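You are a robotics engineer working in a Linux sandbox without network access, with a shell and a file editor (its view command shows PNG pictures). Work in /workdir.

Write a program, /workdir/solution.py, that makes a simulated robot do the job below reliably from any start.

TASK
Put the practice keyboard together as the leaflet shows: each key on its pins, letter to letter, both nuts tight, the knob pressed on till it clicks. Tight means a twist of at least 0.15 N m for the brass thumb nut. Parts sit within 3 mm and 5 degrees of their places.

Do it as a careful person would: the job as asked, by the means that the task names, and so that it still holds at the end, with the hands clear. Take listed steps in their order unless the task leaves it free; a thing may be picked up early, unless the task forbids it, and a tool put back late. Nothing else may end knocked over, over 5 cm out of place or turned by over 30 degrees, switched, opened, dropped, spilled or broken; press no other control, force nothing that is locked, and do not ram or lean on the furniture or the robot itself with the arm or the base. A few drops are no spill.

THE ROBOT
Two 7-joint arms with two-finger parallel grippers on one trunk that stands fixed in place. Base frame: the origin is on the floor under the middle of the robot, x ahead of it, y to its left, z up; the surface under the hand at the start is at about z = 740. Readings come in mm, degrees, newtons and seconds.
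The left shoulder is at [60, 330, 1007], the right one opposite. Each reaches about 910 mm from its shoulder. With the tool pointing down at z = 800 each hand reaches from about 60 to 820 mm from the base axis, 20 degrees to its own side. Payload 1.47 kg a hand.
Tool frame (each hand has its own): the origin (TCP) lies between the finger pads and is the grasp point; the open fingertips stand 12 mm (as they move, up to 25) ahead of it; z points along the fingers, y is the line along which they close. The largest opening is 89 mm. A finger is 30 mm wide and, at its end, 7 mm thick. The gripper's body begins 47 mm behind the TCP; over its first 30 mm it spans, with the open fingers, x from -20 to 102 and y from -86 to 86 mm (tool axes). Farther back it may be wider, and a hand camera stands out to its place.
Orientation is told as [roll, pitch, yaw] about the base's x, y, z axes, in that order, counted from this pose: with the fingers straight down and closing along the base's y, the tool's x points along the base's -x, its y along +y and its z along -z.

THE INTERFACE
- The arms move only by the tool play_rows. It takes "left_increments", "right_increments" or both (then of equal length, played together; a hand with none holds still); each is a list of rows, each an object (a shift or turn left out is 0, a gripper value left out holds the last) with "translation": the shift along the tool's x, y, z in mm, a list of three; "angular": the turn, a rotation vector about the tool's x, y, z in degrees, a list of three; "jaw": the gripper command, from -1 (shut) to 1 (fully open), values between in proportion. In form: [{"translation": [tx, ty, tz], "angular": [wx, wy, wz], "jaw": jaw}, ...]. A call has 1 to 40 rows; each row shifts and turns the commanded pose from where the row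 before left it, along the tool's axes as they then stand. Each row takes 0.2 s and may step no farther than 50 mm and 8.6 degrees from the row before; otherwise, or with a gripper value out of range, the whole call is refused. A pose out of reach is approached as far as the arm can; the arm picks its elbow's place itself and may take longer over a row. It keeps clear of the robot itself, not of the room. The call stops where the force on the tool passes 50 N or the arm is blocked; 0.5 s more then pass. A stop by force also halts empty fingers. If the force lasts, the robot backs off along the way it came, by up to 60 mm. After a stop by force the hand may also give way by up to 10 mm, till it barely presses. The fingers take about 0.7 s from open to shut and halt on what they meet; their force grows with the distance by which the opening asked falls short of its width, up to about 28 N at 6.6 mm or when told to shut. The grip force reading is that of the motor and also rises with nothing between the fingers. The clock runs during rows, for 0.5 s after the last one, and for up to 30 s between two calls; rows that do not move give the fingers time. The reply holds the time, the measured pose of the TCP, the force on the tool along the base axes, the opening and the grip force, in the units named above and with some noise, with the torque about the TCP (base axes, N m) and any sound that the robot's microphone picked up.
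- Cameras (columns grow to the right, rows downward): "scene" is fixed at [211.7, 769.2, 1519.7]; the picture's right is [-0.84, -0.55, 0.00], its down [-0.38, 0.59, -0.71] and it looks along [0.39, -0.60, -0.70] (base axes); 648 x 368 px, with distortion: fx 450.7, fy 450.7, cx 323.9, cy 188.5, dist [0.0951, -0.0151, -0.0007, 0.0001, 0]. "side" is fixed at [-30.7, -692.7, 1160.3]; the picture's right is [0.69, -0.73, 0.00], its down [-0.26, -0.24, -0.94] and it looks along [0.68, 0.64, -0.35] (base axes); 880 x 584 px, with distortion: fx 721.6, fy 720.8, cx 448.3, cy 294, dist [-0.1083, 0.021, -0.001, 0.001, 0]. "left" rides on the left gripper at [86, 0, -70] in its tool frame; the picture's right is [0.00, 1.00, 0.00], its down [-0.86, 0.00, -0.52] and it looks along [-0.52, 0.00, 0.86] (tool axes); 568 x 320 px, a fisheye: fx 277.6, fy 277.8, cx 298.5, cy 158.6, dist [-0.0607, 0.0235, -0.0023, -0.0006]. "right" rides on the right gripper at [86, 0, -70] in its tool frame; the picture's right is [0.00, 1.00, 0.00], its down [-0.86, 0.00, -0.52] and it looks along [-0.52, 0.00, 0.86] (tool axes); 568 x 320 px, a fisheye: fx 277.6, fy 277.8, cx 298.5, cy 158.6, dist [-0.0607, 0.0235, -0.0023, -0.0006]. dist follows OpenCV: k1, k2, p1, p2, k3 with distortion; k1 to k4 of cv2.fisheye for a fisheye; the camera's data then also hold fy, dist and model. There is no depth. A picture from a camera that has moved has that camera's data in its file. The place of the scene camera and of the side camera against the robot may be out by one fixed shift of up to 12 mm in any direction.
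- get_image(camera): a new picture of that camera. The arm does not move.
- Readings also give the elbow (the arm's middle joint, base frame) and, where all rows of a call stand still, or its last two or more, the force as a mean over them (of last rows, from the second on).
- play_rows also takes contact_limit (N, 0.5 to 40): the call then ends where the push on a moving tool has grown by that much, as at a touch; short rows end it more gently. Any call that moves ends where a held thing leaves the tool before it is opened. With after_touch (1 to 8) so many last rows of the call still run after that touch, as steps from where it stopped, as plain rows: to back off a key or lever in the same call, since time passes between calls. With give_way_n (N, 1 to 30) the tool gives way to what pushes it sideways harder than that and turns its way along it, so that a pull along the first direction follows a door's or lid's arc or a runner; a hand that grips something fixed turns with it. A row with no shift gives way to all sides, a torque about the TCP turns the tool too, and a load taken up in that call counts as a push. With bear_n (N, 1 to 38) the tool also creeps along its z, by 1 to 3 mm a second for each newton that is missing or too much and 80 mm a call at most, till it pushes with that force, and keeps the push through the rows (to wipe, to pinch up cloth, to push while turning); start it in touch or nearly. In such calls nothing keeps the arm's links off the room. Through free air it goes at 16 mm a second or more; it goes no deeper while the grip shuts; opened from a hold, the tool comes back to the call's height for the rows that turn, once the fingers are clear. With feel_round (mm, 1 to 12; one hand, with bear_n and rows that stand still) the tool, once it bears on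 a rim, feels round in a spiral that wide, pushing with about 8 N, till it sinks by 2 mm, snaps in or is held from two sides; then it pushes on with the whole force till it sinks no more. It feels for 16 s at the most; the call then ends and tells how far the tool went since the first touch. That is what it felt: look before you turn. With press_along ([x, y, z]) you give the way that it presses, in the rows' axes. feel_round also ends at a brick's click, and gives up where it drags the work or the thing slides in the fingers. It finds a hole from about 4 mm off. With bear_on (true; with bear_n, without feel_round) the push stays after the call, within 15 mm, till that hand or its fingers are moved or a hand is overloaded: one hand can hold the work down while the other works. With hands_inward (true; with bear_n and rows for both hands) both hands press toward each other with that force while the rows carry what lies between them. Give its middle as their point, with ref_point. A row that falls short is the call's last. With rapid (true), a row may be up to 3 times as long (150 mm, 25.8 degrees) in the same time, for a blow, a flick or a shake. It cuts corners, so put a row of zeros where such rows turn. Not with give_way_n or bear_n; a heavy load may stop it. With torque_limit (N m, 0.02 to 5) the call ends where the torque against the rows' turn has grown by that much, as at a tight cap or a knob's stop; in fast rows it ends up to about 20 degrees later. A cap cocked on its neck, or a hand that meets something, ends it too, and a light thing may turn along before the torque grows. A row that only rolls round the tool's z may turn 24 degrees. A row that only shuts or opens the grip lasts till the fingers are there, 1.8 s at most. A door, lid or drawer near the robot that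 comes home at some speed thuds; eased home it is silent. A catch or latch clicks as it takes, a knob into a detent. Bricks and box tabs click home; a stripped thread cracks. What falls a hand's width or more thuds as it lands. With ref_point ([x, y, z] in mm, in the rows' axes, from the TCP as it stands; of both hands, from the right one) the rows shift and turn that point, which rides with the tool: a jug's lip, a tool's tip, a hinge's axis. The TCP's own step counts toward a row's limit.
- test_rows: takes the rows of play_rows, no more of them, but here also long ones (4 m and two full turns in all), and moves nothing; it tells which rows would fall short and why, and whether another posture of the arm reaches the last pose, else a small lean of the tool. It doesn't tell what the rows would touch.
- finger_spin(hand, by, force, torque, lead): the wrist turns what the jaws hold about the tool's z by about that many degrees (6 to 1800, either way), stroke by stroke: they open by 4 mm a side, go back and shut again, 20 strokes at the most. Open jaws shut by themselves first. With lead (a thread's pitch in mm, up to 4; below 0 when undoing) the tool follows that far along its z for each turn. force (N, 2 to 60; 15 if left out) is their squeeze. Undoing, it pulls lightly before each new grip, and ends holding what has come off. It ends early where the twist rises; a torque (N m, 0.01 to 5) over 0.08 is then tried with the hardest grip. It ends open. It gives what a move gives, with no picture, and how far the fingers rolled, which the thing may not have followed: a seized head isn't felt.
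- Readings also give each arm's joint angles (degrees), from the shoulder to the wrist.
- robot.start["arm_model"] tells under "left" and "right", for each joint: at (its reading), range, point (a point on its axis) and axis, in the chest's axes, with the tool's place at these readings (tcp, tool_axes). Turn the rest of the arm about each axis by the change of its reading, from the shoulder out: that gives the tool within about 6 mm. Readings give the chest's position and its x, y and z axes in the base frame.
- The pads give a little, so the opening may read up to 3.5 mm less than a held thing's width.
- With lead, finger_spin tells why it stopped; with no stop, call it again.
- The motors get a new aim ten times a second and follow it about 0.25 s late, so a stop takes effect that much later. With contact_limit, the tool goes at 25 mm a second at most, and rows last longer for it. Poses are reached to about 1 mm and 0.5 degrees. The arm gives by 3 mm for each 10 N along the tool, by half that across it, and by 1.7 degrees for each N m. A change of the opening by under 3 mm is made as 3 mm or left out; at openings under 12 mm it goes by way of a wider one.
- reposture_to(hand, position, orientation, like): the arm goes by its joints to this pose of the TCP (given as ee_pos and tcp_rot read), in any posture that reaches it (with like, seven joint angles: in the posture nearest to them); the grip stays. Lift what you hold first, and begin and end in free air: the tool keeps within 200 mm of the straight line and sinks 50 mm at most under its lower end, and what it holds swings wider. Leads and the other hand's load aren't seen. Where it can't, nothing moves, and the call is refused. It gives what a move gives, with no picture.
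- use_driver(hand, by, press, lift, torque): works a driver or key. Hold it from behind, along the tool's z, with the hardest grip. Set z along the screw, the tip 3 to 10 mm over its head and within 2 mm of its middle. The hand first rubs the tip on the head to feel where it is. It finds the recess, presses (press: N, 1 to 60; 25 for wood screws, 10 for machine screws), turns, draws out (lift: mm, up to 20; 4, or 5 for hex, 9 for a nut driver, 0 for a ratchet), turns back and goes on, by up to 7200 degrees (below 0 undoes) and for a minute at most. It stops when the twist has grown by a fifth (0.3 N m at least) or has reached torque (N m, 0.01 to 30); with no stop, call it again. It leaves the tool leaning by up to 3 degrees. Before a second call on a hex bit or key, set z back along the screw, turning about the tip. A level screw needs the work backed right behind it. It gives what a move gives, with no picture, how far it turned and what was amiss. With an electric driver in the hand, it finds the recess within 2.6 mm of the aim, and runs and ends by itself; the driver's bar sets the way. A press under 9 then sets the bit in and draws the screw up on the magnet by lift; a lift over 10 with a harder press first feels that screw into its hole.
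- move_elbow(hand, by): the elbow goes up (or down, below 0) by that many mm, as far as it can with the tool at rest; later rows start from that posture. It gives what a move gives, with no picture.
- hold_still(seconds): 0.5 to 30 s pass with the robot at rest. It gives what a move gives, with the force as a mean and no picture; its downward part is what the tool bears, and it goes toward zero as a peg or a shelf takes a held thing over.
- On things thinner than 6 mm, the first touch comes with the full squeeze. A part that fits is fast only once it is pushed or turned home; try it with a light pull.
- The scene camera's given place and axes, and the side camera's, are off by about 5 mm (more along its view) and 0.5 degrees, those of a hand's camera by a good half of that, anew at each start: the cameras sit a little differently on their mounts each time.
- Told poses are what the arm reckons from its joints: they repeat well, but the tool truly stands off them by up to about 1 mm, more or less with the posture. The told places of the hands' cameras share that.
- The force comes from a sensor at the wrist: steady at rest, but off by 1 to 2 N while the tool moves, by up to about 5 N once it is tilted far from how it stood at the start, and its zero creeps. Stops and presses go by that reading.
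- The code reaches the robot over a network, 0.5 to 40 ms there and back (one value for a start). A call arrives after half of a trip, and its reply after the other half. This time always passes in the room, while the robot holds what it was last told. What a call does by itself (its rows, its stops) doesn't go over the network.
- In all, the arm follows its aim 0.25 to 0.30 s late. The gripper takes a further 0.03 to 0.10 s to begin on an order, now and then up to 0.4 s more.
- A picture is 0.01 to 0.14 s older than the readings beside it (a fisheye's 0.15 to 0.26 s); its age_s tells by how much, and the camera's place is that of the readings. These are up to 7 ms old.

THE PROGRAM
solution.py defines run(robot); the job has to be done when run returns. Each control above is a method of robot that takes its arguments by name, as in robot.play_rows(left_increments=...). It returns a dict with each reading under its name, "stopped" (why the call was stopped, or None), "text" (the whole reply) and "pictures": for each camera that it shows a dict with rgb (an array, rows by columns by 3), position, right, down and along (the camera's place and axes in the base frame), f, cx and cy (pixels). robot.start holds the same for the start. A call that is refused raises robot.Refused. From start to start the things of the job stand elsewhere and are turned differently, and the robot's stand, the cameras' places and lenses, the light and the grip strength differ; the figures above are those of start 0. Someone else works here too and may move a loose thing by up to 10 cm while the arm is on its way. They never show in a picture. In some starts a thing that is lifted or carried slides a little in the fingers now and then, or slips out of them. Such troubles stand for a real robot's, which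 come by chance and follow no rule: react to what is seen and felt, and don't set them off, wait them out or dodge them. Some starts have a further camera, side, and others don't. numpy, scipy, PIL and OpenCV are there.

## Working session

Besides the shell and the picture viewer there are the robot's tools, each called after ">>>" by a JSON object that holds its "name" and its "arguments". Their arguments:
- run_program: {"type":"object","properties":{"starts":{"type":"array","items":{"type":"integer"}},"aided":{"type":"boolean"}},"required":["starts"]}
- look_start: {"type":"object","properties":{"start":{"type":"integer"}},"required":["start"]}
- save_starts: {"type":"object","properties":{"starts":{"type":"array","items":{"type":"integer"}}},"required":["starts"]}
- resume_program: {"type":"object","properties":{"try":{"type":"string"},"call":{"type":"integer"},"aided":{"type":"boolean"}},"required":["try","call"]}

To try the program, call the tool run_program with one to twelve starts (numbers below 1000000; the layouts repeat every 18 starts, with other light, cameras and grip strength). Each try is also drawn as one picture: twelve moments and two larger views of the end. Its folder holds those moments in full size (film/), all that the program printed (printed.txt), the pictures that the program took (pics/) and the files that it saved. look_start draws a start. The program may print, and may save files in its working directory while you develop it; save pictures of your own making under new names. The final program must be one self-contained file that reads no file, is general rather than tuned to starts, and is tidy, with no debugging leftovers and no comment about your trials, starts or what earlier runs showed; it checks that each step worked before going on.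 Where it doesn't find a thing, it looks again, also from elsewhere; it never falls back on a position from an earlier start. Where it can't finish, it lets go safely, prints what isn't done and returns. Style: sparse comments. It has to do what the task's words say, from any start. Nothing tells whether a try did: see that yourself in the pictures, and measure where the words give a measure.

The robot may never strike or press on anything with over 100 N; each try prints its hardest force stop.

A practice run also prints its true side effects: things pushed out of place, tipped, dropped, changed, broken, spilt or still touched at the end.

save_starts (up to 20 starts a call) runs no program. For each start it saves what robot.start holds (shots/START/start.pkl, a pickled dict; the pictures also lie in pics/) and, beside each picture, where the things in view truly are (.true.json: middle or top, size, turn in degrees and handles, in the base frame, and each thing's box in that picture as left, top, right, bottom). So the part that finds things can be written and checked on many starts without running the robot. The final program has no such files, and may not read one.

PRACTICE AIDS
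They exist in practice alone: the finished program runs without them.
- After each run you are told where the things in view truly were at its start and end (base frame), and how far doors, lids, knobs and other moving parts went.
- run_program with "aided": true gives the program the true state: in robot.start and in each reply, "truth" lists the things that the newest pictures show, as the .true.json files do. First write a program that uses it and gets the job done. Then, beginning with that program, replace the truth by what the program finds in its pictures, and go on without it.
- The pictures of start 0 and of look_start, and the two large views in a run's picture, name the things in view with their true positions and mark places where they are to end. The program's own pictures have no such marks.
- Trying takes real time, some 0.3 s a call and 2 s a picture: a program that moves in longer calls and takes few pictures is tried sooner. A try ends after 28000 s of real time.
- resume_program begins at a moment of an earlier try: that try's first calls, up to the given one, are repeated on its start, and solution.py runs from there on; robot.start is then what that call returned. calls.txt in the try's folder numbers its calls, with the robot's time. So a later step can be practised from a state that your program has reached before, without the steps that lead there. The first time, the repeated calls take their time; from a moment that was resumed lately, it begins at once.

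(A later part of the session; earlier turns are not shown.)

```bash
cd /workdir/dev; ls; wc -l p*.py; cat mk.sh; cat p1_core.py
```

```text
ba.pkl
ba.py
bases.pkl
brief.sh
dv.py
e1.py
e2.py
e3.py
e4.py
e5.py
fing.py
geo.py
harness.py
k1.py
mk.sh
mont.py
old_p5.txt
ov.py
p1_core.py
p2_fit.py
p3_parts.py
p4_plan.py
p5_job.py
sol.py
t_col.py
t_find.py
t_plan.py
vlib.py
xlib.py
  380 p1_core.py
  217 p2_fit.py
  372 p3_parts.py
  214 p4_plan.py
  496 p5_job.py
 1679 total
# usage: sh mk.sh ['python line to append']
cd /workdir/dev; cat p[0-9]*.py harness.py > ../solution.py
[ -n "$1" ] && echo "$1" >> ../solution.py
python3 -m py_compile ../solution.py; python3 -m pyflakes ../solution.py 2>/dev/null | head
"""Puts the practice keyboard together: black keys, white keys, top panel, nuts, knob."""
import itertools
import math

import cv2
import numpy as np
from scipy.spatial import ConvexHull
from scipy.spatial.transform import Rotation

TABLE = 740.0
UP = np.array([0.0, 0.0, 1.0])
DOWN = np.diag([-1.0, 1.0, -1.0])
ARM_SPAN, WRIST_LENGTH, WRIST_OFFSET = 648.9, 246.9, 76.0


class Trouble(Exception):
    """A step did not come out as meant."""


# ---------------------------------------------------------------- poses

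def turn(vector):
    return Rotation.from_rotvec(vector, degrees=True).as_matrix()


def turn_of(matrix):
    return Rotation.from_matrix(matrix).as_rotvec(degrees=True)


def frame(position=(0, 0, 0), axes=None):
    pose = np.eye(4)
    pose[:3, 3] = position
    if axes is not None:
        pose[:3, :3] = axes
    return pose


def flat(x, y, z, yaw):
    return frame((x, y, z), turn([0, 0, yaw]))


def tool(position, yaw, lean=(0, 0)):
    return frame(position, turn([lean[0], lean[1], 0]) @ turn([0, 0, yaw]) @ DOWN)


def split(pose):
    """The yaw and lean that tool() makes this pose from."""
    axis = np.cross(-UP, pose[:3, 2])
    size = np.linalg.norm(axis)
    lean = axis * math.degrees(math.atan2(size, -pose[2, 2])) / max(size, 1e-9)
    level = turn(-lean) @ pose[:3, :3] @ DOWN
    return math.degrees(math.atan2(level[1, 0], level[0, 0])), lean[:2]


def inverse(pose):
    return np.linalg.inv(pose)


def apply(pose, points):
    return np.asarray(points, float) @ pose[:3, :3].T + pose[:3, 3]


def nudged(pose, change):
    return pose @ frame(change[:3], turn(change[3:6]))


def difference(pose, other):
    """The change that nudges one pose into the other."""
    change = inverse(pose) @ other
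    return np.r_[change[:3, 3], turn_of(change[:3, :3])]


def within(change, mm, degrees):
    return np.linalg.norm(change[:3]) <= mm and np.linalg.norm(change[3:6]) <= degrees


def shifted(pose, by):
    return frame(by) @ pose


def raised(pose, by):
    return shifted(pose, (0, 0, by))


def backed(pose, by):
    return pose @ frame((0, 0, -by))


def yaw_of(pose):
    return math.degrees(math.atan2(pose[1, 0], pose[0, 0]))


def wrap(angle):
    return (angle + 180.0) % 360.0 - 180.0


def tip_length(opening):
    return math.sqrt(55.0 ** 2 - ((opening - 17.0) / 2) ** 2) - 29.8


# ---------------------------------------------------------------- cameras

MOUNT = frame((86.0, 0.0, -70.0), turn([0, -31.15, 0]) @ turn([0, 0, 90]))


class View:
    """One picture, with its lens and the pose it was taken from."""

    def __init__(self, picture, hand=None, opening=None, mount=None, tool_pose=None):
        self.rgb = np.asarray(picture["rgb"], np.float32)
        self.focal = np.array([picture["f"], picture.get("fy", picture["f"])], float)
        self.centre = np.array([picture["cx"], picture["cy"]], float)
        self.dist = np.r_[picture.get("dist", ()), np.zeros(5)]
        self.fisheye = picture.get("model") == "fisheye"
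        axes = np.stack([picture["right"], picture["down"], picture["along"]], 1)
        self.told = frame(picture["position"], Rotation.from_matrix(axes).as_matrix())
        self.hand, self.opening, self.masks = hand, opening, {}
        self.tool = self.told @ inverse(MOUNT) if tool_pose is None else tool_pose
        self.pose = self.told if mount is None else nudged(self.told, mount)

    def pixels(self, points, pose=None):
        x, y, z = np.moveaxis(apply(inverse(self.pose if pose is None else pose), points), -1, 0)
        k = self.dist
        if self.fisheye:
            r = np.hypot(x, y) + 1e-9
            t = np.minimum(np.arctan2(r, z), 1.6)
            q = t * t
            scale = t * (1 + q * (k[0] + q * (k[1] + q * (k[2] + q * k[3])))) / r
            u, v = x * scale, y * scale
        else:
            z = np.maximum(z, 1e-3)
            x, y = np.clip(x / z, -1.3, 1.3), np.clip(y / z, -1.3, 1.3)
            q = x * x + y * y
            scale = 1 + q * (k[0] + q * (k[1] + q * k[4]))
            u = x * scale + 2 * k[2] * x * y + k[3] * (q + 2 * x * x)
            v = y * scale + 2 * k[3] * x * y + k[2] * (q + 2 * y * y)
        return np.stack([u, v], -1) * self.focal + self.centre

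    def sample(self, pixels, image=None, how=cv2.INTER_LINEAR):
        grid = np.asarray(pixels, np.float32)
        rows = grid.reshape(1, -1, 2) if grid.ndim == 2 else grid
        found = cv2.remap(self.rgb if image is None else image, rows, None, how)
        return found[0] if grid.ndim == 2 else found

    def clear(self, grow=2):
        """Mask of the pixels that show neither the fingers nor the lens's rim."""
        key = (grow, self.pose.tobytes())
        if key not in self.masks:
            v, u = np.ogrid[:self.rgb.shape[0], :self.rgb.shape[1]]
            mask = (np.hypot(u - self.centre[0], v - self.centre[1]) < 0.98 * self.focal[0]).astype(np.uint8)
            mask[[0, -1]] = mask[:, [0, -1]] = 0
            for side, block in itertools.product((-1, 1), finger_blocks(self.opening)):
                corners = self.pixels(apply(self.tool, block * (1, side, 1)))
                cv2.fillConvexPoly(mask, cv2.convexHull(np.round(corners).astype(np.int32)), 0)
            self.masks[key] = cv2.erode(mask, np.ones((2 * grow + 1,) * 2, np.uint8))
        return self.masks[key]

    def from_above(self, area, z, step, image=None):
        """The plane at height z as a picture whose rows run along x and columns along y."""
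        x, y = np.mgrid[area[0]:area[1]:step, area[2]:area[3]:step]
        pixels = self.pixels(np.stack([x, y, np.full(x.shape, float(z))], -1))
        seen = self.sample(pixels, self.clear(4 if self.hand else 1), cv2.INTER_NEAREST) > 0
        return self.sample(pixels, image), seen


def box(xs, ys, zs):
    return np.array(list(itertools.product(xs, ys, zs)), float)


def finger_blocks(opening):
    half, tip = opening / 2, tip_length(opening)
    return [box((-15, 15), (half, half + 7), (tip - 42, tip)),
            box((-10, 10), (half, half + 13), (tip - 42, tip - 18)),
            np.vstack([box((-15, 15), (half - 1, half + 18), (tip - 40,)),
                       box((-15, 15), (half - 10, half + 55), (tip - 75,))])]


# ---------------------------------------------------------------- arms

class Arm:
    def __init__(self, robot, name):
        self.robot, self.name = robot, name
        self.side = 1 if name == "left" else -1
        self.reply = robot.start
        point = robot.start["arm_model"][name]["point"][1]
        self.shoulder = np.array(robot.start["chest position"]) + point
        self.mount = np.zeros(6)
        self.parked, self.clicked, self.balked = False, False, []
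        self.resync()

    def call(self, control, **arguments):
        self.reply = getattr(self.robot, control)(**arguments)
        sounds = self.reply["text"].partition("heard:")[2].partition("\n")[0]
        self.clicked |= "snap" in sounds or "click" in sounds
        return self.reply["stopped"]

    def read(self, what):
        return np.array(self.reply[f"{self.name}_{what}"], float)

    @property
    def pose(self):
        axes = Rotation.from_euler("xyz", self.read("tcp_rot"), degrees=True).as_matrix()
        return frame(self.read("ee_pos"), axes @ DOWN)

    @property
    def opening(self):
        return float(self.read("gripper_width"))

    @property
    def load(self):
        return np.r_[self.read("ft_force"), self.read("moment")]

    def resync(self):
        self.aim, self.trust = self.pose, 1
        self.wind = self.winding(self.aim, self.read("joint angles")[6] + 180)

    def bearing(self, position):
        return math.degrees(math.atan2(position[1] - self.shoulder[1], position[0] - self.shoulder[0]))

    def winding(self, pose, near=180):
        """The tool's yaw against the arm's bearing; the last joint allows 5 to 355."""
        bearing = np.arctan2(pose[..., 1, 3] - self.shoulder[1], pose[..., 0, 3] - self.shoulder[0])
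        yaw = np.arctan2(-pose[..., 0, 1] - pose[..., 1, 0], pose[..., 1, 1] - pose[..., 0, 0])
        return near + wrap(self.side * np.degrees(yaw - bearing) - near)

    def slack(self, pose):
        """How many mm the arm could still stretch at this pose."""
        z = pose[..., :3, 2]
        wrist = pose[..., :3, 3] - WRIST_LENGTH * z - self.shoulder
        along = (wrist * z).sum(-1)
        across = np.linalg.norm(wrist - along[..., None] * z, axis=-1)
        return ARM_SPAN - np.hypot(along, across - WRIST_OFFSET)

    def within_reach(self, pose, slack=6):
        """The pose, leant outward as far as the arm needs it."""
        outward = math.radians(self.bearing(pose[:3, 3]))
        more = turn([math.sin(outward), -math.cos(outward), 0])
        pose = pose.copy()
        for _ in range(60):
            if self.slack(pose) >= slack:
                break
            pose[:3, :3] = more @ pose[:3, :3]
        return pose

    def rows(self, poses, step=48.0, angle=8.3):
        rows, last = [], self.aim
        for pose in poses:
            shift = pose[:3, 3] - last[:3, 3]
            spin = turn_of(last[:3, :3].T @ pose[:3, :3])
            count = max(1, math.ceil(np.linalg.norm(shift) / step), math.ceil(np.linalg.norm(spin) / angle))
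            for i in range(count):
                axes = last[:3, :3] @ turn(spin * i / count)
                rows.append({"translation": (axes.T @ shift / count).tolist(), "angular": (spin / count).tolist()})
            last = pose
        return rows

    def play(self, rows, **options):
        return self.call("play_rows", **{self.name + "_increments": rows}, **options)

    def follow(self, poses, step=48.0, opening=None):
        """Moves through free air."""
        rows = self.rows(poses, step)
        if opening is not None:
            rows[0]["jaw"] = jaw_for(opening)
        for first in range(0, len(rows), 40):
            stopped = self.play(rows[first:first + 40])
            if "out of reach" in self.reply["text"]:
                self.balk([self.aim] + poses)
            if stopped:
                self.resync()
                raise Trouble(f"the {self.name} arm was stopped: {stopped}")
        self.aim = poses[-1].copy()
        self.wind = self.winding(self.aim, self.read("joint angles")[6] + 180)
        if self.astray():
            self.rest()
            if self.astray():
                self.resync()
                raise Trouble(f"the {self.name} arm fell short")

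    def balk(self, poses):
        """Backs away along a path whose end was out of reach, and remembers the place."""
        self.resync()
        self.balked.append(poses[-1][:2, 3])
        here = np.argmin([np.linalg.norm(difference(self.aim, pose)) for pose in poses])
        self.play(self.rows(poses[max(here - 1, 0)::-1][:6])[:40])
        self.resync()
        raise Trouble(f"a place was out of the {self.name} arm's reach")

    def error(self):
        return difference(self.aim, self.pose)

    def astray(self):
        return not within(self.error(), 6, 2)

    def sweep(self, start, goal, wind):
        """Poses from start to goal that turn the wrist the way it can go; also the final winding."""
        end = self.winding(goal, wind)
        if not -6 <= end <= 366:
            end %= 360
        lean, lean_end = split(start)[1], split(goal)[1]
        shift = goal[:3, 3] - start[:3, 3]
        yaw_change = self.side * (end - wind) + self.bearing(goal[:3, 3]) - self.bearing(start[:3, 3])
        count = math.ceil(max(np.linalg.norm(shift) / 45, (abs(yaw_change) + np.linalg.norm(lean_end - lean)) / 7.3))
        poses = []
        for part in np.r_[0.35, 1:count, count - 0.35] / count if count > 1 else []:
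            position = start[:3, 3] + shift * part
            yaw = self.bearing(position) + self.side * (wind + (end - wind) * part)
            poses.append(self.within_reach(tool(position, yaw, lean + (lean_end - lean) * part), 4))
        return poses + [goal], end

    def path(self, goals):
        poses, last, wind = [], self.aim, self.wind
        for goal in goals:
            more, wind = self.sweep(last, goal, wind)
            poses += more
            last = goal
        return poses

    def move(self, *goals, **options):
        self.follow(self.path(goals), **options)

    def settle(self, goal):
        """Moves to a pose nearby and corrects till the readings agree with it."""
        self.move(goal)
        for _ in range(3):
            error = difference(self.pose, goal)
            if within(error * (1, 1, 0.4, 0.5, 0.5, 1), 0.35, 0.17):
                break
            self.follow([nudged(self.aim, 0.85 * error)])

    def touch(self, goal, limit, step):
        """Goes straight to the goal unless it meets something; tells how many mm were left."""
        start, way = self.aim, goal[:3, 3] - self.aim[:3, 3]
        rows = self.rows([goal], max(step, np.linalg.norm(way) / 39))
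        if not self.play(rows, contact_limit=limit):
            if "out of reach" in self.reply["text"]:
                self.balk([start, goal])
            self.aim = goal.copy()
            return 0.0
        part = np.clip((self.pose[:3, 3] - start[:3, 3]) @ way / (way @ way), 0, 1)
        self.aim = frame(start[:3, 3] + part * way, start[:3, :3] @ turn(part * turn_of(start[:3, :3].T @ goal[:3, :3])))
        return max(0.01, (1 - part) * float(np.linalg.norm(way)))

    def unwind(self):
        """Turns the wrist away from its end stop, if it stands near it."""
        angle = self.read("joint angles")[6]
        if abs(angle) > 160:
            self.follow([frame(self.aim[:3, 3], turn([0, 0, -math.copysign(25, angle) * self.side]) @ self.aim[:3, :3])])

    def grip(self, opening):
        for _ in range(3):
            if not self.play([{"jaw": jaw_for(opening)}]):
                break
            self.resync()
        return self.opening

    def rest(self):
        """Waits till the arm stands; the commanded pose is the running mean of what the readings then say of it."""
        self.call("hold_still", seconds=0.5)
        if not self.astray():
            self.trust = min(self.trust + 1, 8)
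            self.aim = nudged(self.aim, self.error() / self.trust)

    def look(self):
        self.rest()
        picture = self.robot.get_image(camera=self.name)["pictures"][self.name]
        return View(picture, self.name, self.opening, self.mount, self.pose)

    def eye_on(self, target, distance, yaw, pitch=0.0):
        """The tool pose from which the hand's camera looks at a point."""
        for more in range(0, 90, 5):
            pose = frame(target, turn([0, 0, yaw + self.side * more]) @ turn([0, pitch, 0]) @ DOWN @ MOUNT[:3, :3])
            pose = pose @ frame((0, 0, -distance)) @ inverse(MOUNT)
            if 15 < self.winding(pose) < 270:
                break
        return self.within_reach(pose)


def jaw_for(opening):
    return float(np.clip(opening / 44.5 - 1, -1, 1))
```

```bash
cd /workdir/dev; cat p5_job.py
```

```text
# ---------------------------------------------------------------- the job

STEPS = ([(BLACK_KEY, [(SLOT_X[slot], 0, SEAT_Z) for slot in BLACK_SLOTS])]
         + [(shape, [(LOW_C_X + index * PITCH, 0, SEAT_Z)]) for index, shape in enumerate(WHITE_KEYS)]
         + [(PANEL, [(*np.mean(STUDS, 0), DECK_Z)]), (NUT, [(*stud, DECK_Z + 12) for stud in STUDS]), (KNOB, [(*SHAFT, DECK_Z)])])
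SWEEPS = {"left": ((-50, -190), (-80, 170), (-330, 250), (-380, 110), (-370, -30), (-340, -170)),
          "right": ((290, 250), (320, 110), (320, -30), (280, -170))}
TWIST = 0.22
SLIDE = 6.0

# Offsets from a seat (x, y, yaw) that are tried in turn till a part goes down.
KEY_TRIES = ((0, -0.25, 0), (0, -0.9, 0), (0.8, -0.3, 0), (-0.8, -0.3, 0), (0, 0.6, 0), (0, -0.3, 0.7), (0, -0.3, -0.7), (0, -1.8, 0))
PANEL_TRIES = ((0, 0, 0), (1.1, 0, 0), (-1.1, 0, 0), (0, 1, 0), (0, -1, 0), (0, 0, 0.45), (0, 0, -0.45), (2.3, 0, 0), (-2.3, 0, 0))
ROUND_TRIES = ((0, 0, 0), *((x, y, 0) for radius in (1.6, 3.2) for x, y, _ in circle((0, 0, 0), radius, 5)))


class Job:
    def __init__(self, robot):
        self.arms = [Arm(robot, "left"), Arm(robot, "right")]
        self.arm, self.base, self.held, self.focus = self.arms[0], None, None, None
        self.loose, self.fitted = [], []
        self.room = np.full(Chart.size, 99.0)

    # -- moving about

    def relief(self, without=None):
        return Relief([Part(BASE, self.base)] + [part for part in self.fitted + self.loose if part is not without], self.room)

    def park(self, arm):
        if not arm.parked:
            self.arm, goal = arm, tool((320, 340 * arm.side, 1090), 28 * arm.side)
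            if self.base is None:
                arm.move(raised(arm.aim, max(0, 1120 - arm.aim[2, 3]) * (abs(arm.aim[1, 3]) > 380)), goal)
            else:
                self.travel(goal)
            arm.parked = True

    def use(self, arm):
        for other in self.arms:
            if other is not arm:
                self.park(other)
        self.arm, arm.parked = arm, False
        return arm

    def travel(self, goal, opening=None):
        """Goes up, across and down to a pose by the way that keeps best clear of everything."""
        arm, part = self.arm, self.held
        points = hand_points(max(opening or 0, arm.opening))
        if part:
            points = np.vstack([points, apply(inverse(part.hold), part.shape.edges.points[::2] - SLIDE * UP)])
        relief, hub, routes = self.relief(), self.base[:2, 3] - (110, 0), []
        for height, pulls in itertools.product((20, 44, 68, 90, 130), ((0, 0), (0.4, 0), (0, 0.4), (0.4, 0.4), (0.9, 0.9))):
            ends = [raised(pose, max(0, TABLE + height - apply(pose, points)[:, 2].min())) for pose in (arm.aim, goal)]
            inner = [shifted(pose, (*(pull * (hub - pose[:2, 3])), 0)) for pose, pull in zip(ends, pulls) if pull]
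            across = [arm.within_reach(pose, 4) for pose in [ends[0]] + inner + [ends[1]]]
            poses = arm.path(across)
            risen = np.array(poses[len(arm.path(across[:1])) - 1:])
            crowding = relief.crowding(carry(risen, points)) + 300 * (np.abs(arm.winding(risen) - 180) > 176)
            routes.append((crowding.max() + crowding.mean() + len(poses) / 2 + height / 10, across))
        cost, across = min(routes, key=lambda route: route[0])
        if cost > 100: log('travel', arm.name, round(cost), len(across), goal[:3, 3])  #dev
        goals = [arm.aim] + across + [goal]
        goals = [b for a, b in zip(goals, goals[1:]) if not np.allclose(a, b, atol=1e-3)]
        arm.move(*goals or [goal], opening=opening)

    # -- looking

    def set_up(self):
        """Calibrates each hand's camera on the base and looks the table over."""
        views = []
        for arm in self.arms:
            self.use(arm)
            views += [self.calibrate()] + self.sweep()
        chart = self.take_stock(views)
        self.room = room_on(chart.bare, chart.cover, self.loose + [Part(BASE, self.base)])
        if self.missing():
            self.take_stock(views + self.sweep_all((50, -70), 35))

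    def calibrate(self):
        arm = self.arm
        for x, y in ((570, 90), (620, 150), (520, 0), (620, -100), (520, 280)):
            arm.move(arm.eye_on((x, y, TABLE + FLOOR_Z), 290, 0), opening=89)
            views = [arm.look()]
            fits = [locate_base(views[0])]
            if fits[0] is None:
                continue
            for back, distance, yaw, pitch in ((-60, 165, 0, -5), (-70, 220, 90, 0)):
                arm.move(arm.eye_on(apply(fits[0].pose, (22, back, FLOOR_Z)), distance, yaw * arm.side, pitch))
                views.append(arm.look())
                fits.append(locate_base(views[-1]))
            if all(fits):
                fit = calibrate(views, fits)
                log('cal', fit.x[:10], fit.pose[:3, 3], round(yaw_of(fit.pose), 2), round(fit.share(), 2))  #dev
                if fit.share() > 0.7:
                    arm.mount, self.base = fit.mount, fit.pose
                    views[0].pose = nudged(views[0].told, arm.mount)
                    return views[0]
        raise Trouble("the keyboard's base was not found")

    def survey(self, target, yaw=0, distance=305):
        goal = self.arm.eye_on((*target[:2], TABLE), distance, yaw * self.arm.side, 6)
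        self.travel(goal, None if self.held else 89)
        return self.arm.look()

    def sweep(self, shift=(0, 0), yaw=0):
        return [self.survey(apply(self.base, (x + shift[0], y + shift[1], 0)), yaw) for x, y in SWEEPS[self.arm.name]]

    def sweep_all(self, shift=(0, 0), yaw=0):
        views = []
        for arm in sorted(self.arms, key=lambda arm: arm.parked):
            self.use(arm)
            views += self.sweep(shift, yaw)
        return views

    def stock(self):
        return {shape: len(places) - sum(part.shape is shape for part in self.fitted) for shape, places in STEPS}

    def missing(self):
        return [shape for shape, count in self.stock().items() if sum(part.shape is shape for part in self.loose) < count]

    def take_stock(self, views):
        for v in views: dump(v)  #dev
        chart, base = Chart(views), Part(BASE, self.base)
        self.loose = find_parts(views, chart, self.stock(), [base], self.loose)
        if {NUT, KNOB} & set(self.missing()):
            self.loose = find_parts(views, chart, self.stock(), [base], self.loose + strays_on(base, self.fitted, views))
        log('parts', len(views), *[f'{p.shape.name}{p.centre[:2].round()}{p.merit:.2f}' for p in self.loose], 'MISSING' * bool(self.missing()), *[s.name for s in self.missing()])  #dev
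        return chart

    def search(self, shape):
        """Looks round where things went wrong, and then everywhere, till all parts of this shape are found."""
        if self.focus is not None:
            if self.focus[1] * self.arm.side < -120:
                self.use(next(arm for arm in self.arms if arm is not self.arm))
            self.take_stock([self.survey(self.focus + (ahead, 0, 0), yaw) for ahead, yaw in ((70, 0), (-70, 0), (-30, 60))])
        for shift, yaw in (((0, 0), 0), ((50, -70), 35)):
            if shape in self.missing():
                self.take_stock(self.sweep_all(shift, yaw))
        self.focus = None

    def landmarks(self, view, base):
        """The marks on the base and on what is fitted to it, as far as they are in plain sight."""
        outline = base_outline(True)
        for part in self.fitted:
            outline.join(part.shape.marks.only(np.isin(part.shape.marks.tags, ("dot", "stripe"))), part.place)
        points = apply(base, outline.points)
        hidden = Part(WALLS, base).hides(view, points)
        for part in self.fitted:
            hidden |= Part(part.shape, base @ frame(part.place)).hides(view, points)
        if self.held:
            hidden |= Part(self.held.shape, view.tool @ inverse(self.held.hold)).hides(view, points)
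        return outline.only(~hidden)

    def sight_base(self, view, guess=None):
        """Brings the base's pose up to date from a picture; tells whether the base was there."""
        guess = self.base if guess is None else guess
        marks = self.landmarks(view, guess)
        choices = [(marks.only(marks.tags != "stripe"), 0.4)] + [(marks, 0.001)] * ("stripe" in marks.tags)
        for (marks, lift), reaches in itertools.product(choices, ((4, 3, 2, 1.5), (12, 8, 5, 3, 2, 1.5))):
            fit = fit_pose([view], marks, guess, (3, 3, lift, 0.01, 0.01, 1), reaches)
            log('base', fit.x, fit.count('dot'), fit.count('slot'), fit.count('stripe'), round(fit.share(), 2), fit.doubt[[0, 1, 5]])  #dev
            if fit.count() > 40 and fit.share() > 0.6 and fit.doubt[5] < 0.1:
                self.base = flat(*fit.pose[:2, 3], TABLE, yaw_of(fit.pose))
                for part in self.fitted:
                    part.pose = self.base @ frame(part.place)
                return True
        return False

    def find_base(self):
        for yaw in (0, 40, 80):
            view = self.survey(apply(self.base, (0, -50, 0)), yaw, 270)
            if self.sight_base(view) or (guess := spot_base(view)) is not None and self.sight_base(view, guess):
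                return
        raise Trouble("the keyboard's base was not found")

    def sight_held(self, view):
        """Corrects the held part's side and yaw from a picture; it may have slid down in the fingers."""
        part = self.held
        spread = ((0.4, 0.4, 3, 0.3, 0.5, 0.4) if part.shape is PANEL else (0.4, 0.5, 3, 0.1, 0.1, 0.01) if is_round(part.shape)
                  else (0.4, 0.4, 3, 0.5, 0.3, 0.4))
        fit = max((fit_shape([view], part.shape, raised(view.tool @ inverse(part.hold), -slide), spread, ((6, 4), (2, 1.5)))
                   for slide in (0, SLIDE / 2, SLIDE)), key=Fit.count)
        change = difference(part.hold, inverse(fit.pose) @ view.tool)
        log('held', change, fit.count(), round(fit.share(), 2), 'dot', fit.count('dot'), self.arm.opening)  #dev
        if fit.share() < 0.3:
            raise Trouble(f"the {part.shape.name} has shifted in the fingers")
        part.hold = nudged(part.hold, change * (0, 0.6, 0, 0, 0, 0.7))

    def sits(self, view, shape, seat):
        """Whether a picture shows a part of this shape on its seat."""
        if shape is BLACK_KEY:
            top, floor, felt = (hue_of(view.sample(view.pixels(apply(seat, points)))) for points in (
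                box((-2.5, 2.5), np.linspace(-18, 34, 10), (27,)), box((-8, 0, 8), (-68, -36), (-2,)), box((-8, 0, 8), (-57, -47), (0,))))
            floor, felt = np.median(floor, 0), np.median(felt, 0)
            apart = np.minimum(*(np.linalg.norm(top - hue, axis=1) for hue in (floor, felt))) / np.linalg.norm(floor - felt)
            log('seated black', np.percentile(apart, (20, 50)))  #dev
            return np.percentile(apart, 30) > 0.16
        tilt = (0.01, 0.01) if is_round(shape) else (0.2, 1.5) if shape is PANEL else (2, 0.3)
        fit = fit_shape([view], shape, seat, (0.4, 0.4, 3, *tilt, 0.3), ((6, 4), (2, 1.5)))
        apart = np.linalg.norm(apply(fit.pose, shape.corners) - apply(seat, shape.corners), axis=1).max()
        log('seated', shape.name, fit.x, round(apart, 1), fit.count(), round(fit.share(), 2), 'dot', fit.count('dot'))  #dev
        return fit.share() > 0.5 and apart < 3.5 and (shape not in WHITE_KEYS or fit.share("dot") > 0.4)

    # -- taking and laying down

    def take(self, part, grip):
        arm, shape = self.use(grip.arm), part.shape
        self.focus = part.centre
        self.travel(arm.within_reach(backed(part.pose @ grip.before, 60)), max(60, grip.opening))
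        view = arm.look()
        seen = [refound(view, other, part.pose) for other in ((NUT, KNOB) if is_round(shape) else (shape,))]
        log('take', shape.name, *[(round(p.merit, 2), difference(part.pose, p.pose)) for p in seen])  #dev
        seen = max(seen, key=merit_of)
        if seen.merit < 0.45 or seen.shape is not shape:
            self.loose.remove(part)
            raise Trouble(f"the {shape.name} is not where it was")
        moved, part.pose = difference(part.pose @ grip.before, seen.pose @ grip.before), seen.pose
        if not within(moved, 25, 15):
            self.focus = None
            raise Trouble(f"the {shape.name} lies another way")
        goal = part.pose @ grip.before
        clear = apply(part.pose, shape.corners)[:, 2].max() + 6 - apply(goal, hand_points(grip.opening))[:, 2].min()
        arm.move(backed(goal, clear + 15), backed(goal, clear), opening=grip.opening)
        self.loose.remove(part)
        left = arm.touch(goal, 4, 4)
        if left > 3 or abs(arm.grip(0) - grip.width) > 2.5:
            log('missed', left, arm.opening)  #dev
            arm.grip(grip.opening)
            arm.move(backed(arm.aim, clear))
            raise Trouble(f"the fingers missed the {shape.name}")
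        log('gripped', left, arm.opening, difference(goal, arm.pose))  #dev
        part.hold, part.width = nudged(grip.after, difference(goal, arm.pose) * (1, 0, 1, 0, 1, 0)), arm.opening
        self.held = part
        arm.follow([raised(arm.aim, 12)], 6)
        self.check_grip()

    def holding(self):
        return self.arm.opening > 5 and self.arm.read("finger_force") > 8

    def check_grip(self):
        if not self.holding() or abs(self.arm.opening - self.held.width) > 3.5:
            raise Trouble(f"the {self.held.shape.name} slipped")

    def let_go(self, gap):
        self.arm.grip(self.arm.opening + gap)
        self.held = None

    def lay(self, spot):
        arm, part = self.arm, self.held
        goal = spot @ part.hold
        self.focus = spot[:3, 3]
        self.travel(raised(goal, 16))
        left = arm.touch(raised(goal, -3), 2, 2)
        log('laid', left, arm.opening)  #dev
        if not self.holding():
            raise Trouble(f"the {part.shape.name} slipped")
        self.let_go(14)
        part.pose = spot
        self.loose.append(part)
        arm.move(backed(arm.aim, 40))

    def fetch(self, part, seats):
        grip, spot = plan_fetching(self.arms, part, seats, self.relief(part))
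        if grip is None or grip.cost > Relief.CLASH:
            self.focus = part.centre
            raise Trouble(f"the {part.shape.name} cannot be taken where it lies")
        log('fetch', part.shape.name, grip.arm.name, round(grip.cost), grip.before[:3, 3], split(grip.before), spot[:3, 3], round(yaw_of(spot)))  #dev
        self.take(part, grip)
        self.lay(spot)

    def put_aside(self):
        part = self.held
        part.pose = self.arm.aim @ inverse(part.hold)
        grip = Grip(self.arm, part.hold, part.hold, part.width, part.width + 14, 0)
        self.lay(plan_staging(self.arms, part, grip, self.seats(part.shape), self.relief())[1])

    # -- fitting

    def free_places(self, shape):
        return [place for place in dict(STEPS)[shape] if all(part.place != place for part in self.fitted)]

    def seats(self, shape):
        seats = [seat for place in self.free_places(shape) for seat in twins(shape, self.base @ frame(place))]
        return [seat for seat in seats if abs(wrap(yaw_of(seat))) < 35] if is_round(shape) else seats

    def fit(self, shape):
        """Fits one part of this shape, fetching it nearer first if need be."""
        for _ in range(4):
            seats = self.seats(shape)
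            plans = [(part, *plan_fitting(self.arms, part, seats, self.relief(part))) for part in self.loose if part.shape is shape]
            if not plans:
                raise Trouble(f"no {shape.name} was found")
            part, grip, pose, seat = min(plans, key=lambda plan: plan[1].cost)
            log('plan', shape.name, part.centre, grip.arm.name, round(grip.cost), grip.opening)  #dev
            if grip.cost < 150:
                break
            self.fetch(part, seats)
        else:
            raise Trouble(f"the {shape.name} could not be brought within reach")
        part.pose, local = pose, inverse(self.base) @ seat
        place = min(self.free_places(shape), key=lambda place: math.dist(place, local[:3, 3]))
        self.take(part, grip)
        {PANEL: self.fit_panel, NUT: self.fit_nut, KNOB: self.fit_knob}.get(shape, self.fit_key)(local)
        part.pose, part.place = self.base @ frame(place), place
        self.fitted.append(part)

    def hover(self, local, offset):
        """Brings the held part near its seat and looks at both; tells the seat's pose."""
        part = self.held
        self.travel(self.base @ shifted(local, offset) @ part.hold)
        view = self.arm.look()
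        self.check_grip()
        if part.shape is not BLACK_KEY:
            self.sight_held(view)
        if not self.sight_base(view):
            self.find_base()
            self.travel(self.base @ shifted(local, offset) @ part.hold)
            view = self.arm.look()
        self.focus = apply(self.base, local[:3, 3])
        if part.shape is NUT:
            fit = fit_shape([view], STUD, self.base @ local, (3, 3, 0.01, 0.01, 0.01, 0.01), ((8, 5), (3, 2, 1.5)))
            log('stud', fit.x[:2], fit.count(), fit.share())  #dev
            if fit.share() > 0.55:
                return fit.pose
        return self.base @ local

    def descend(self, goal, height):
        """Comes straight down to a pose from this height; tells how far above it something was in the way."""
        arm = self.arm
        arm.settle(raised(goal, height))
        stopped = arm.touch(raised(arm.aim, goal[2, 3] - arm.pose[2, 3]), 3, 2)
        log('down', round(arm.pose[2, 3] - goal[2, 3], 1), difference(goal, arm.pose), arm.load)  #dev
        self.check_grip()
        return arm.pose[2, 3] - goal[2, 3] if stopped else 0.0

    def lower(self, seat, height, enough, tries):
        """Lowers the held part to a pose; where it is stopped, it follows the sideways push or tries the next offset."""
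        arm, calm = self.arm, self.arm.load
        for x, y, yaw in tries:
            goal = seat @ flat(x, y, 0, yaw) @ self.held.hold
            for _ in range(3):
                left = self.descend(goal, height)
                if left < enough:
                    return
                load, height = arm.load - calm, left + 3
                arm.follow([raised(arm.aim, 3)])
                push = np.linalg.norm(load[:2])
                if push < 1.5:
                    break
                goal = frame(goal[:3, 3] + (*(0.7 * load[:2] / push), 0), turn([0, 0, np.clip(load[5], -0.3, 0.3)]) @ goal[:3, :3])
        raise Trouble(f"the {self.held.shape.name} did not go down")

    def lower_round(self, seat):
        """Sets a nut or the knob on its post: it has to sink below where it would stand on the post's top."""
        goal = seat @ self.held.hold
        left = self.descend(goal, 17)
        if left > 6.2:
            self.arm.follow([raised(self.arm.aim, 7)])
            top = self.descend(goal @ frame((0, 6, 0)), left + 7)
            self.arm.follow([raised(self.arm.aim, 3)])
            self.lower(seat, top + 3, top - 2, ROUND_TRIES)

    def press(self, top, force):
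        """Pushes on a point from above with the shut fingers; tells how far above it they stopped."""
        arm = self.arm
        goal = frame(top + tip_length(0) * UP, arm.aim[:3, :3])
        arm.move(raised(goal, 18), opening=0)
        arm.touch(raised(goal, -2), 3, 2)
        if force > 3:
            arm.touch(raised(arm.aim, -force / 2), force, 1)
        log('pressed', force, arm.clicked, difference(goal, arm.pose), arm.load)  #dev
        arm.move(raised(goal, 18))

    def seen_in_place(self, shape, local, pose=None):
        """Looks, from a second side if need be, whether a part sits on its seat."""
        arm = self.arm
        arm.move(raised(arm.aim, 20))
        for yaw in (0, 35):
            if pose is None or yaw:
                pose = arm.eye_on(apply(self.base @ local, shape.middle * (1, 1, 0)), 230 if shape is PANEL else 190, yaw * arm.side)
            self.travel(pose, 80)
            view = arm.look()
            self.sight_base(view)
            if self.sits(view, shape, self.base @ local):
                return True
            log('NOT SEATED')  #dev
        return False

    def confirm(self, shape, local, pose, spots):
        """Checks a part that was let go over its pins; if it has stuck, presses it down lightly at these spots."""
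        above = raised(self.arm.aim, 45)
        if not self.seen_in_place(shape, local, pose):
            for spot in spots:
                self.travel(frame(apply(self.base @ local, spot) + 60 * UP, above[:3, :3]))
                self.press(apply(self.base @ local, spot), 3)
            if not self.seen_in_place(shape, local):
                raise Trouble(f"the {shape.name} is not on its pins")

    def fit_key(self, local):
        shape = self.held.shape
        if shape is BLACK_KEY:
            self.lower(raised(self.hover(local, (0, -26, 32)), -0.5), 26, 7, KEY_TRIES)
            self.let_go(7)
            self.confirm(shape, local, shifted(self.arm.aim, (-30, 0, 50)), [(0, 10, 27)])
        else:
            self.lower(raised(self.hover(local, (0, 0, 36)), 8.5), 26, 2, KEY_TRIES)
            self.let_go(7)
            self.confirm(shape, local, raised(self.arm.aim, 50), [(0, -46, KEY_TOP)])

    def fit_panel(self, local):
        seat = self.hover(local, (0, -30, 34))
        self.arm.move(raised(seat, 34) @ self.held.hold)
        self.lower(raised(seat, 8), 21, 4, PANEL_TRIES)
        self.let_go(10)
        self.confirm(PANEL, local, self.arm.eye_on(apply(self.base, (0, 10, DECK_Z)), 230, 0, 5), [(x, 0, 12) for x in (0, -90, 90)])

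    def fit_nut(self, local):
        arm = self.arm
        seat = self.hover(local, (0, 0, 27))
        self.lower_round(seat)
        goal = seat @ self.held.hold  #dev
        self.held = None
        for _ in range(4):
            stopped = arm.call("finger_spin", hand=arm.name, by=1800, force=15, torque=TWIST, lead=0.8)
            arm.resync()
            log('spun', difference(goal, arm.pose), arm.opening, stopped, arm.reply['text'].partition('fingers rolled')[2].split()[:4])  #dev
            if stopped:
                break
        arm.grip(36)
        if not (self.seen_in_place(NUT, local) and "rose to the torque" in (stopped or "")):
            raise Trouble("the nut did not come tight")

    def fit_knob(self, local):
        arm = self.arm
        seat = self.hover(local, (0, 0, 28))
        arm.clicked = False
        self.lower_round(seat)
        arm.touch(raised(arm.aim, -8), 10, 1.5)
        log('pushed', arm.clicked, difference(seat @ self.held.hold, arm.pose), arm.load)  #dev
        self.let_go(10)
        arm.move(raised(arm.aim, 30))
        for force in (20, 32, 40):
            if not arm.clicked:
                self.press(apply(seat, (0, 0, KNOB.high[2])), force)
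        if not (self.seen_in_place(KNOB, local) and arm.clicked):
            raise Trouble("the knob did not click on")

    # -- the whole

    def free_hand(self):
        arm = self.arm
        arm.rest()
        arm.resync()
        arm.unwind()
        if self.held and self.holding():
            self.put_aside()
        elif self.held:
            self.held, self.focus = None, arm.pose[:3, 3]
            arm.grip(arm.opening + 10)

    def assemble(self):
        for shape, _ in STEPS:
            if skipped(self, shape): continue  #dev
            setbacks, recovered = 0, True
            while self.free_places(shape):
                try:
                    if not recovered:
                        self.free_hand()
                        self.search(shape)
                        recovered = True
                        checkpoint(self)  #dev
                    if _NOW[0] > LIMIT: return  #dev
                    self.fit(shape)
                    checkpoint(self)  #dev
                except Trouble as trouble:
                    log('TROUBLE', trouble, self.arm.pose[:3, 3])  #dev
                    checkpoint(self)  #dev
                    setbacks, recovered = setbacks + 1, False
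                    if setbacks > 3:
                        raise


def run(robot):
    job = Job(robot)
    if not restore(job):  #dev
        job.set_up()
    checkpoint(job)  #dev
    try:
        job.assemble()
    except Trouble as trouble:
        print("Not done:", trouble)
        job.free_hand()
    for arm in sorted(job.arms, key=lambda arm: arm is not job.arm):
        job.park(arm)
```

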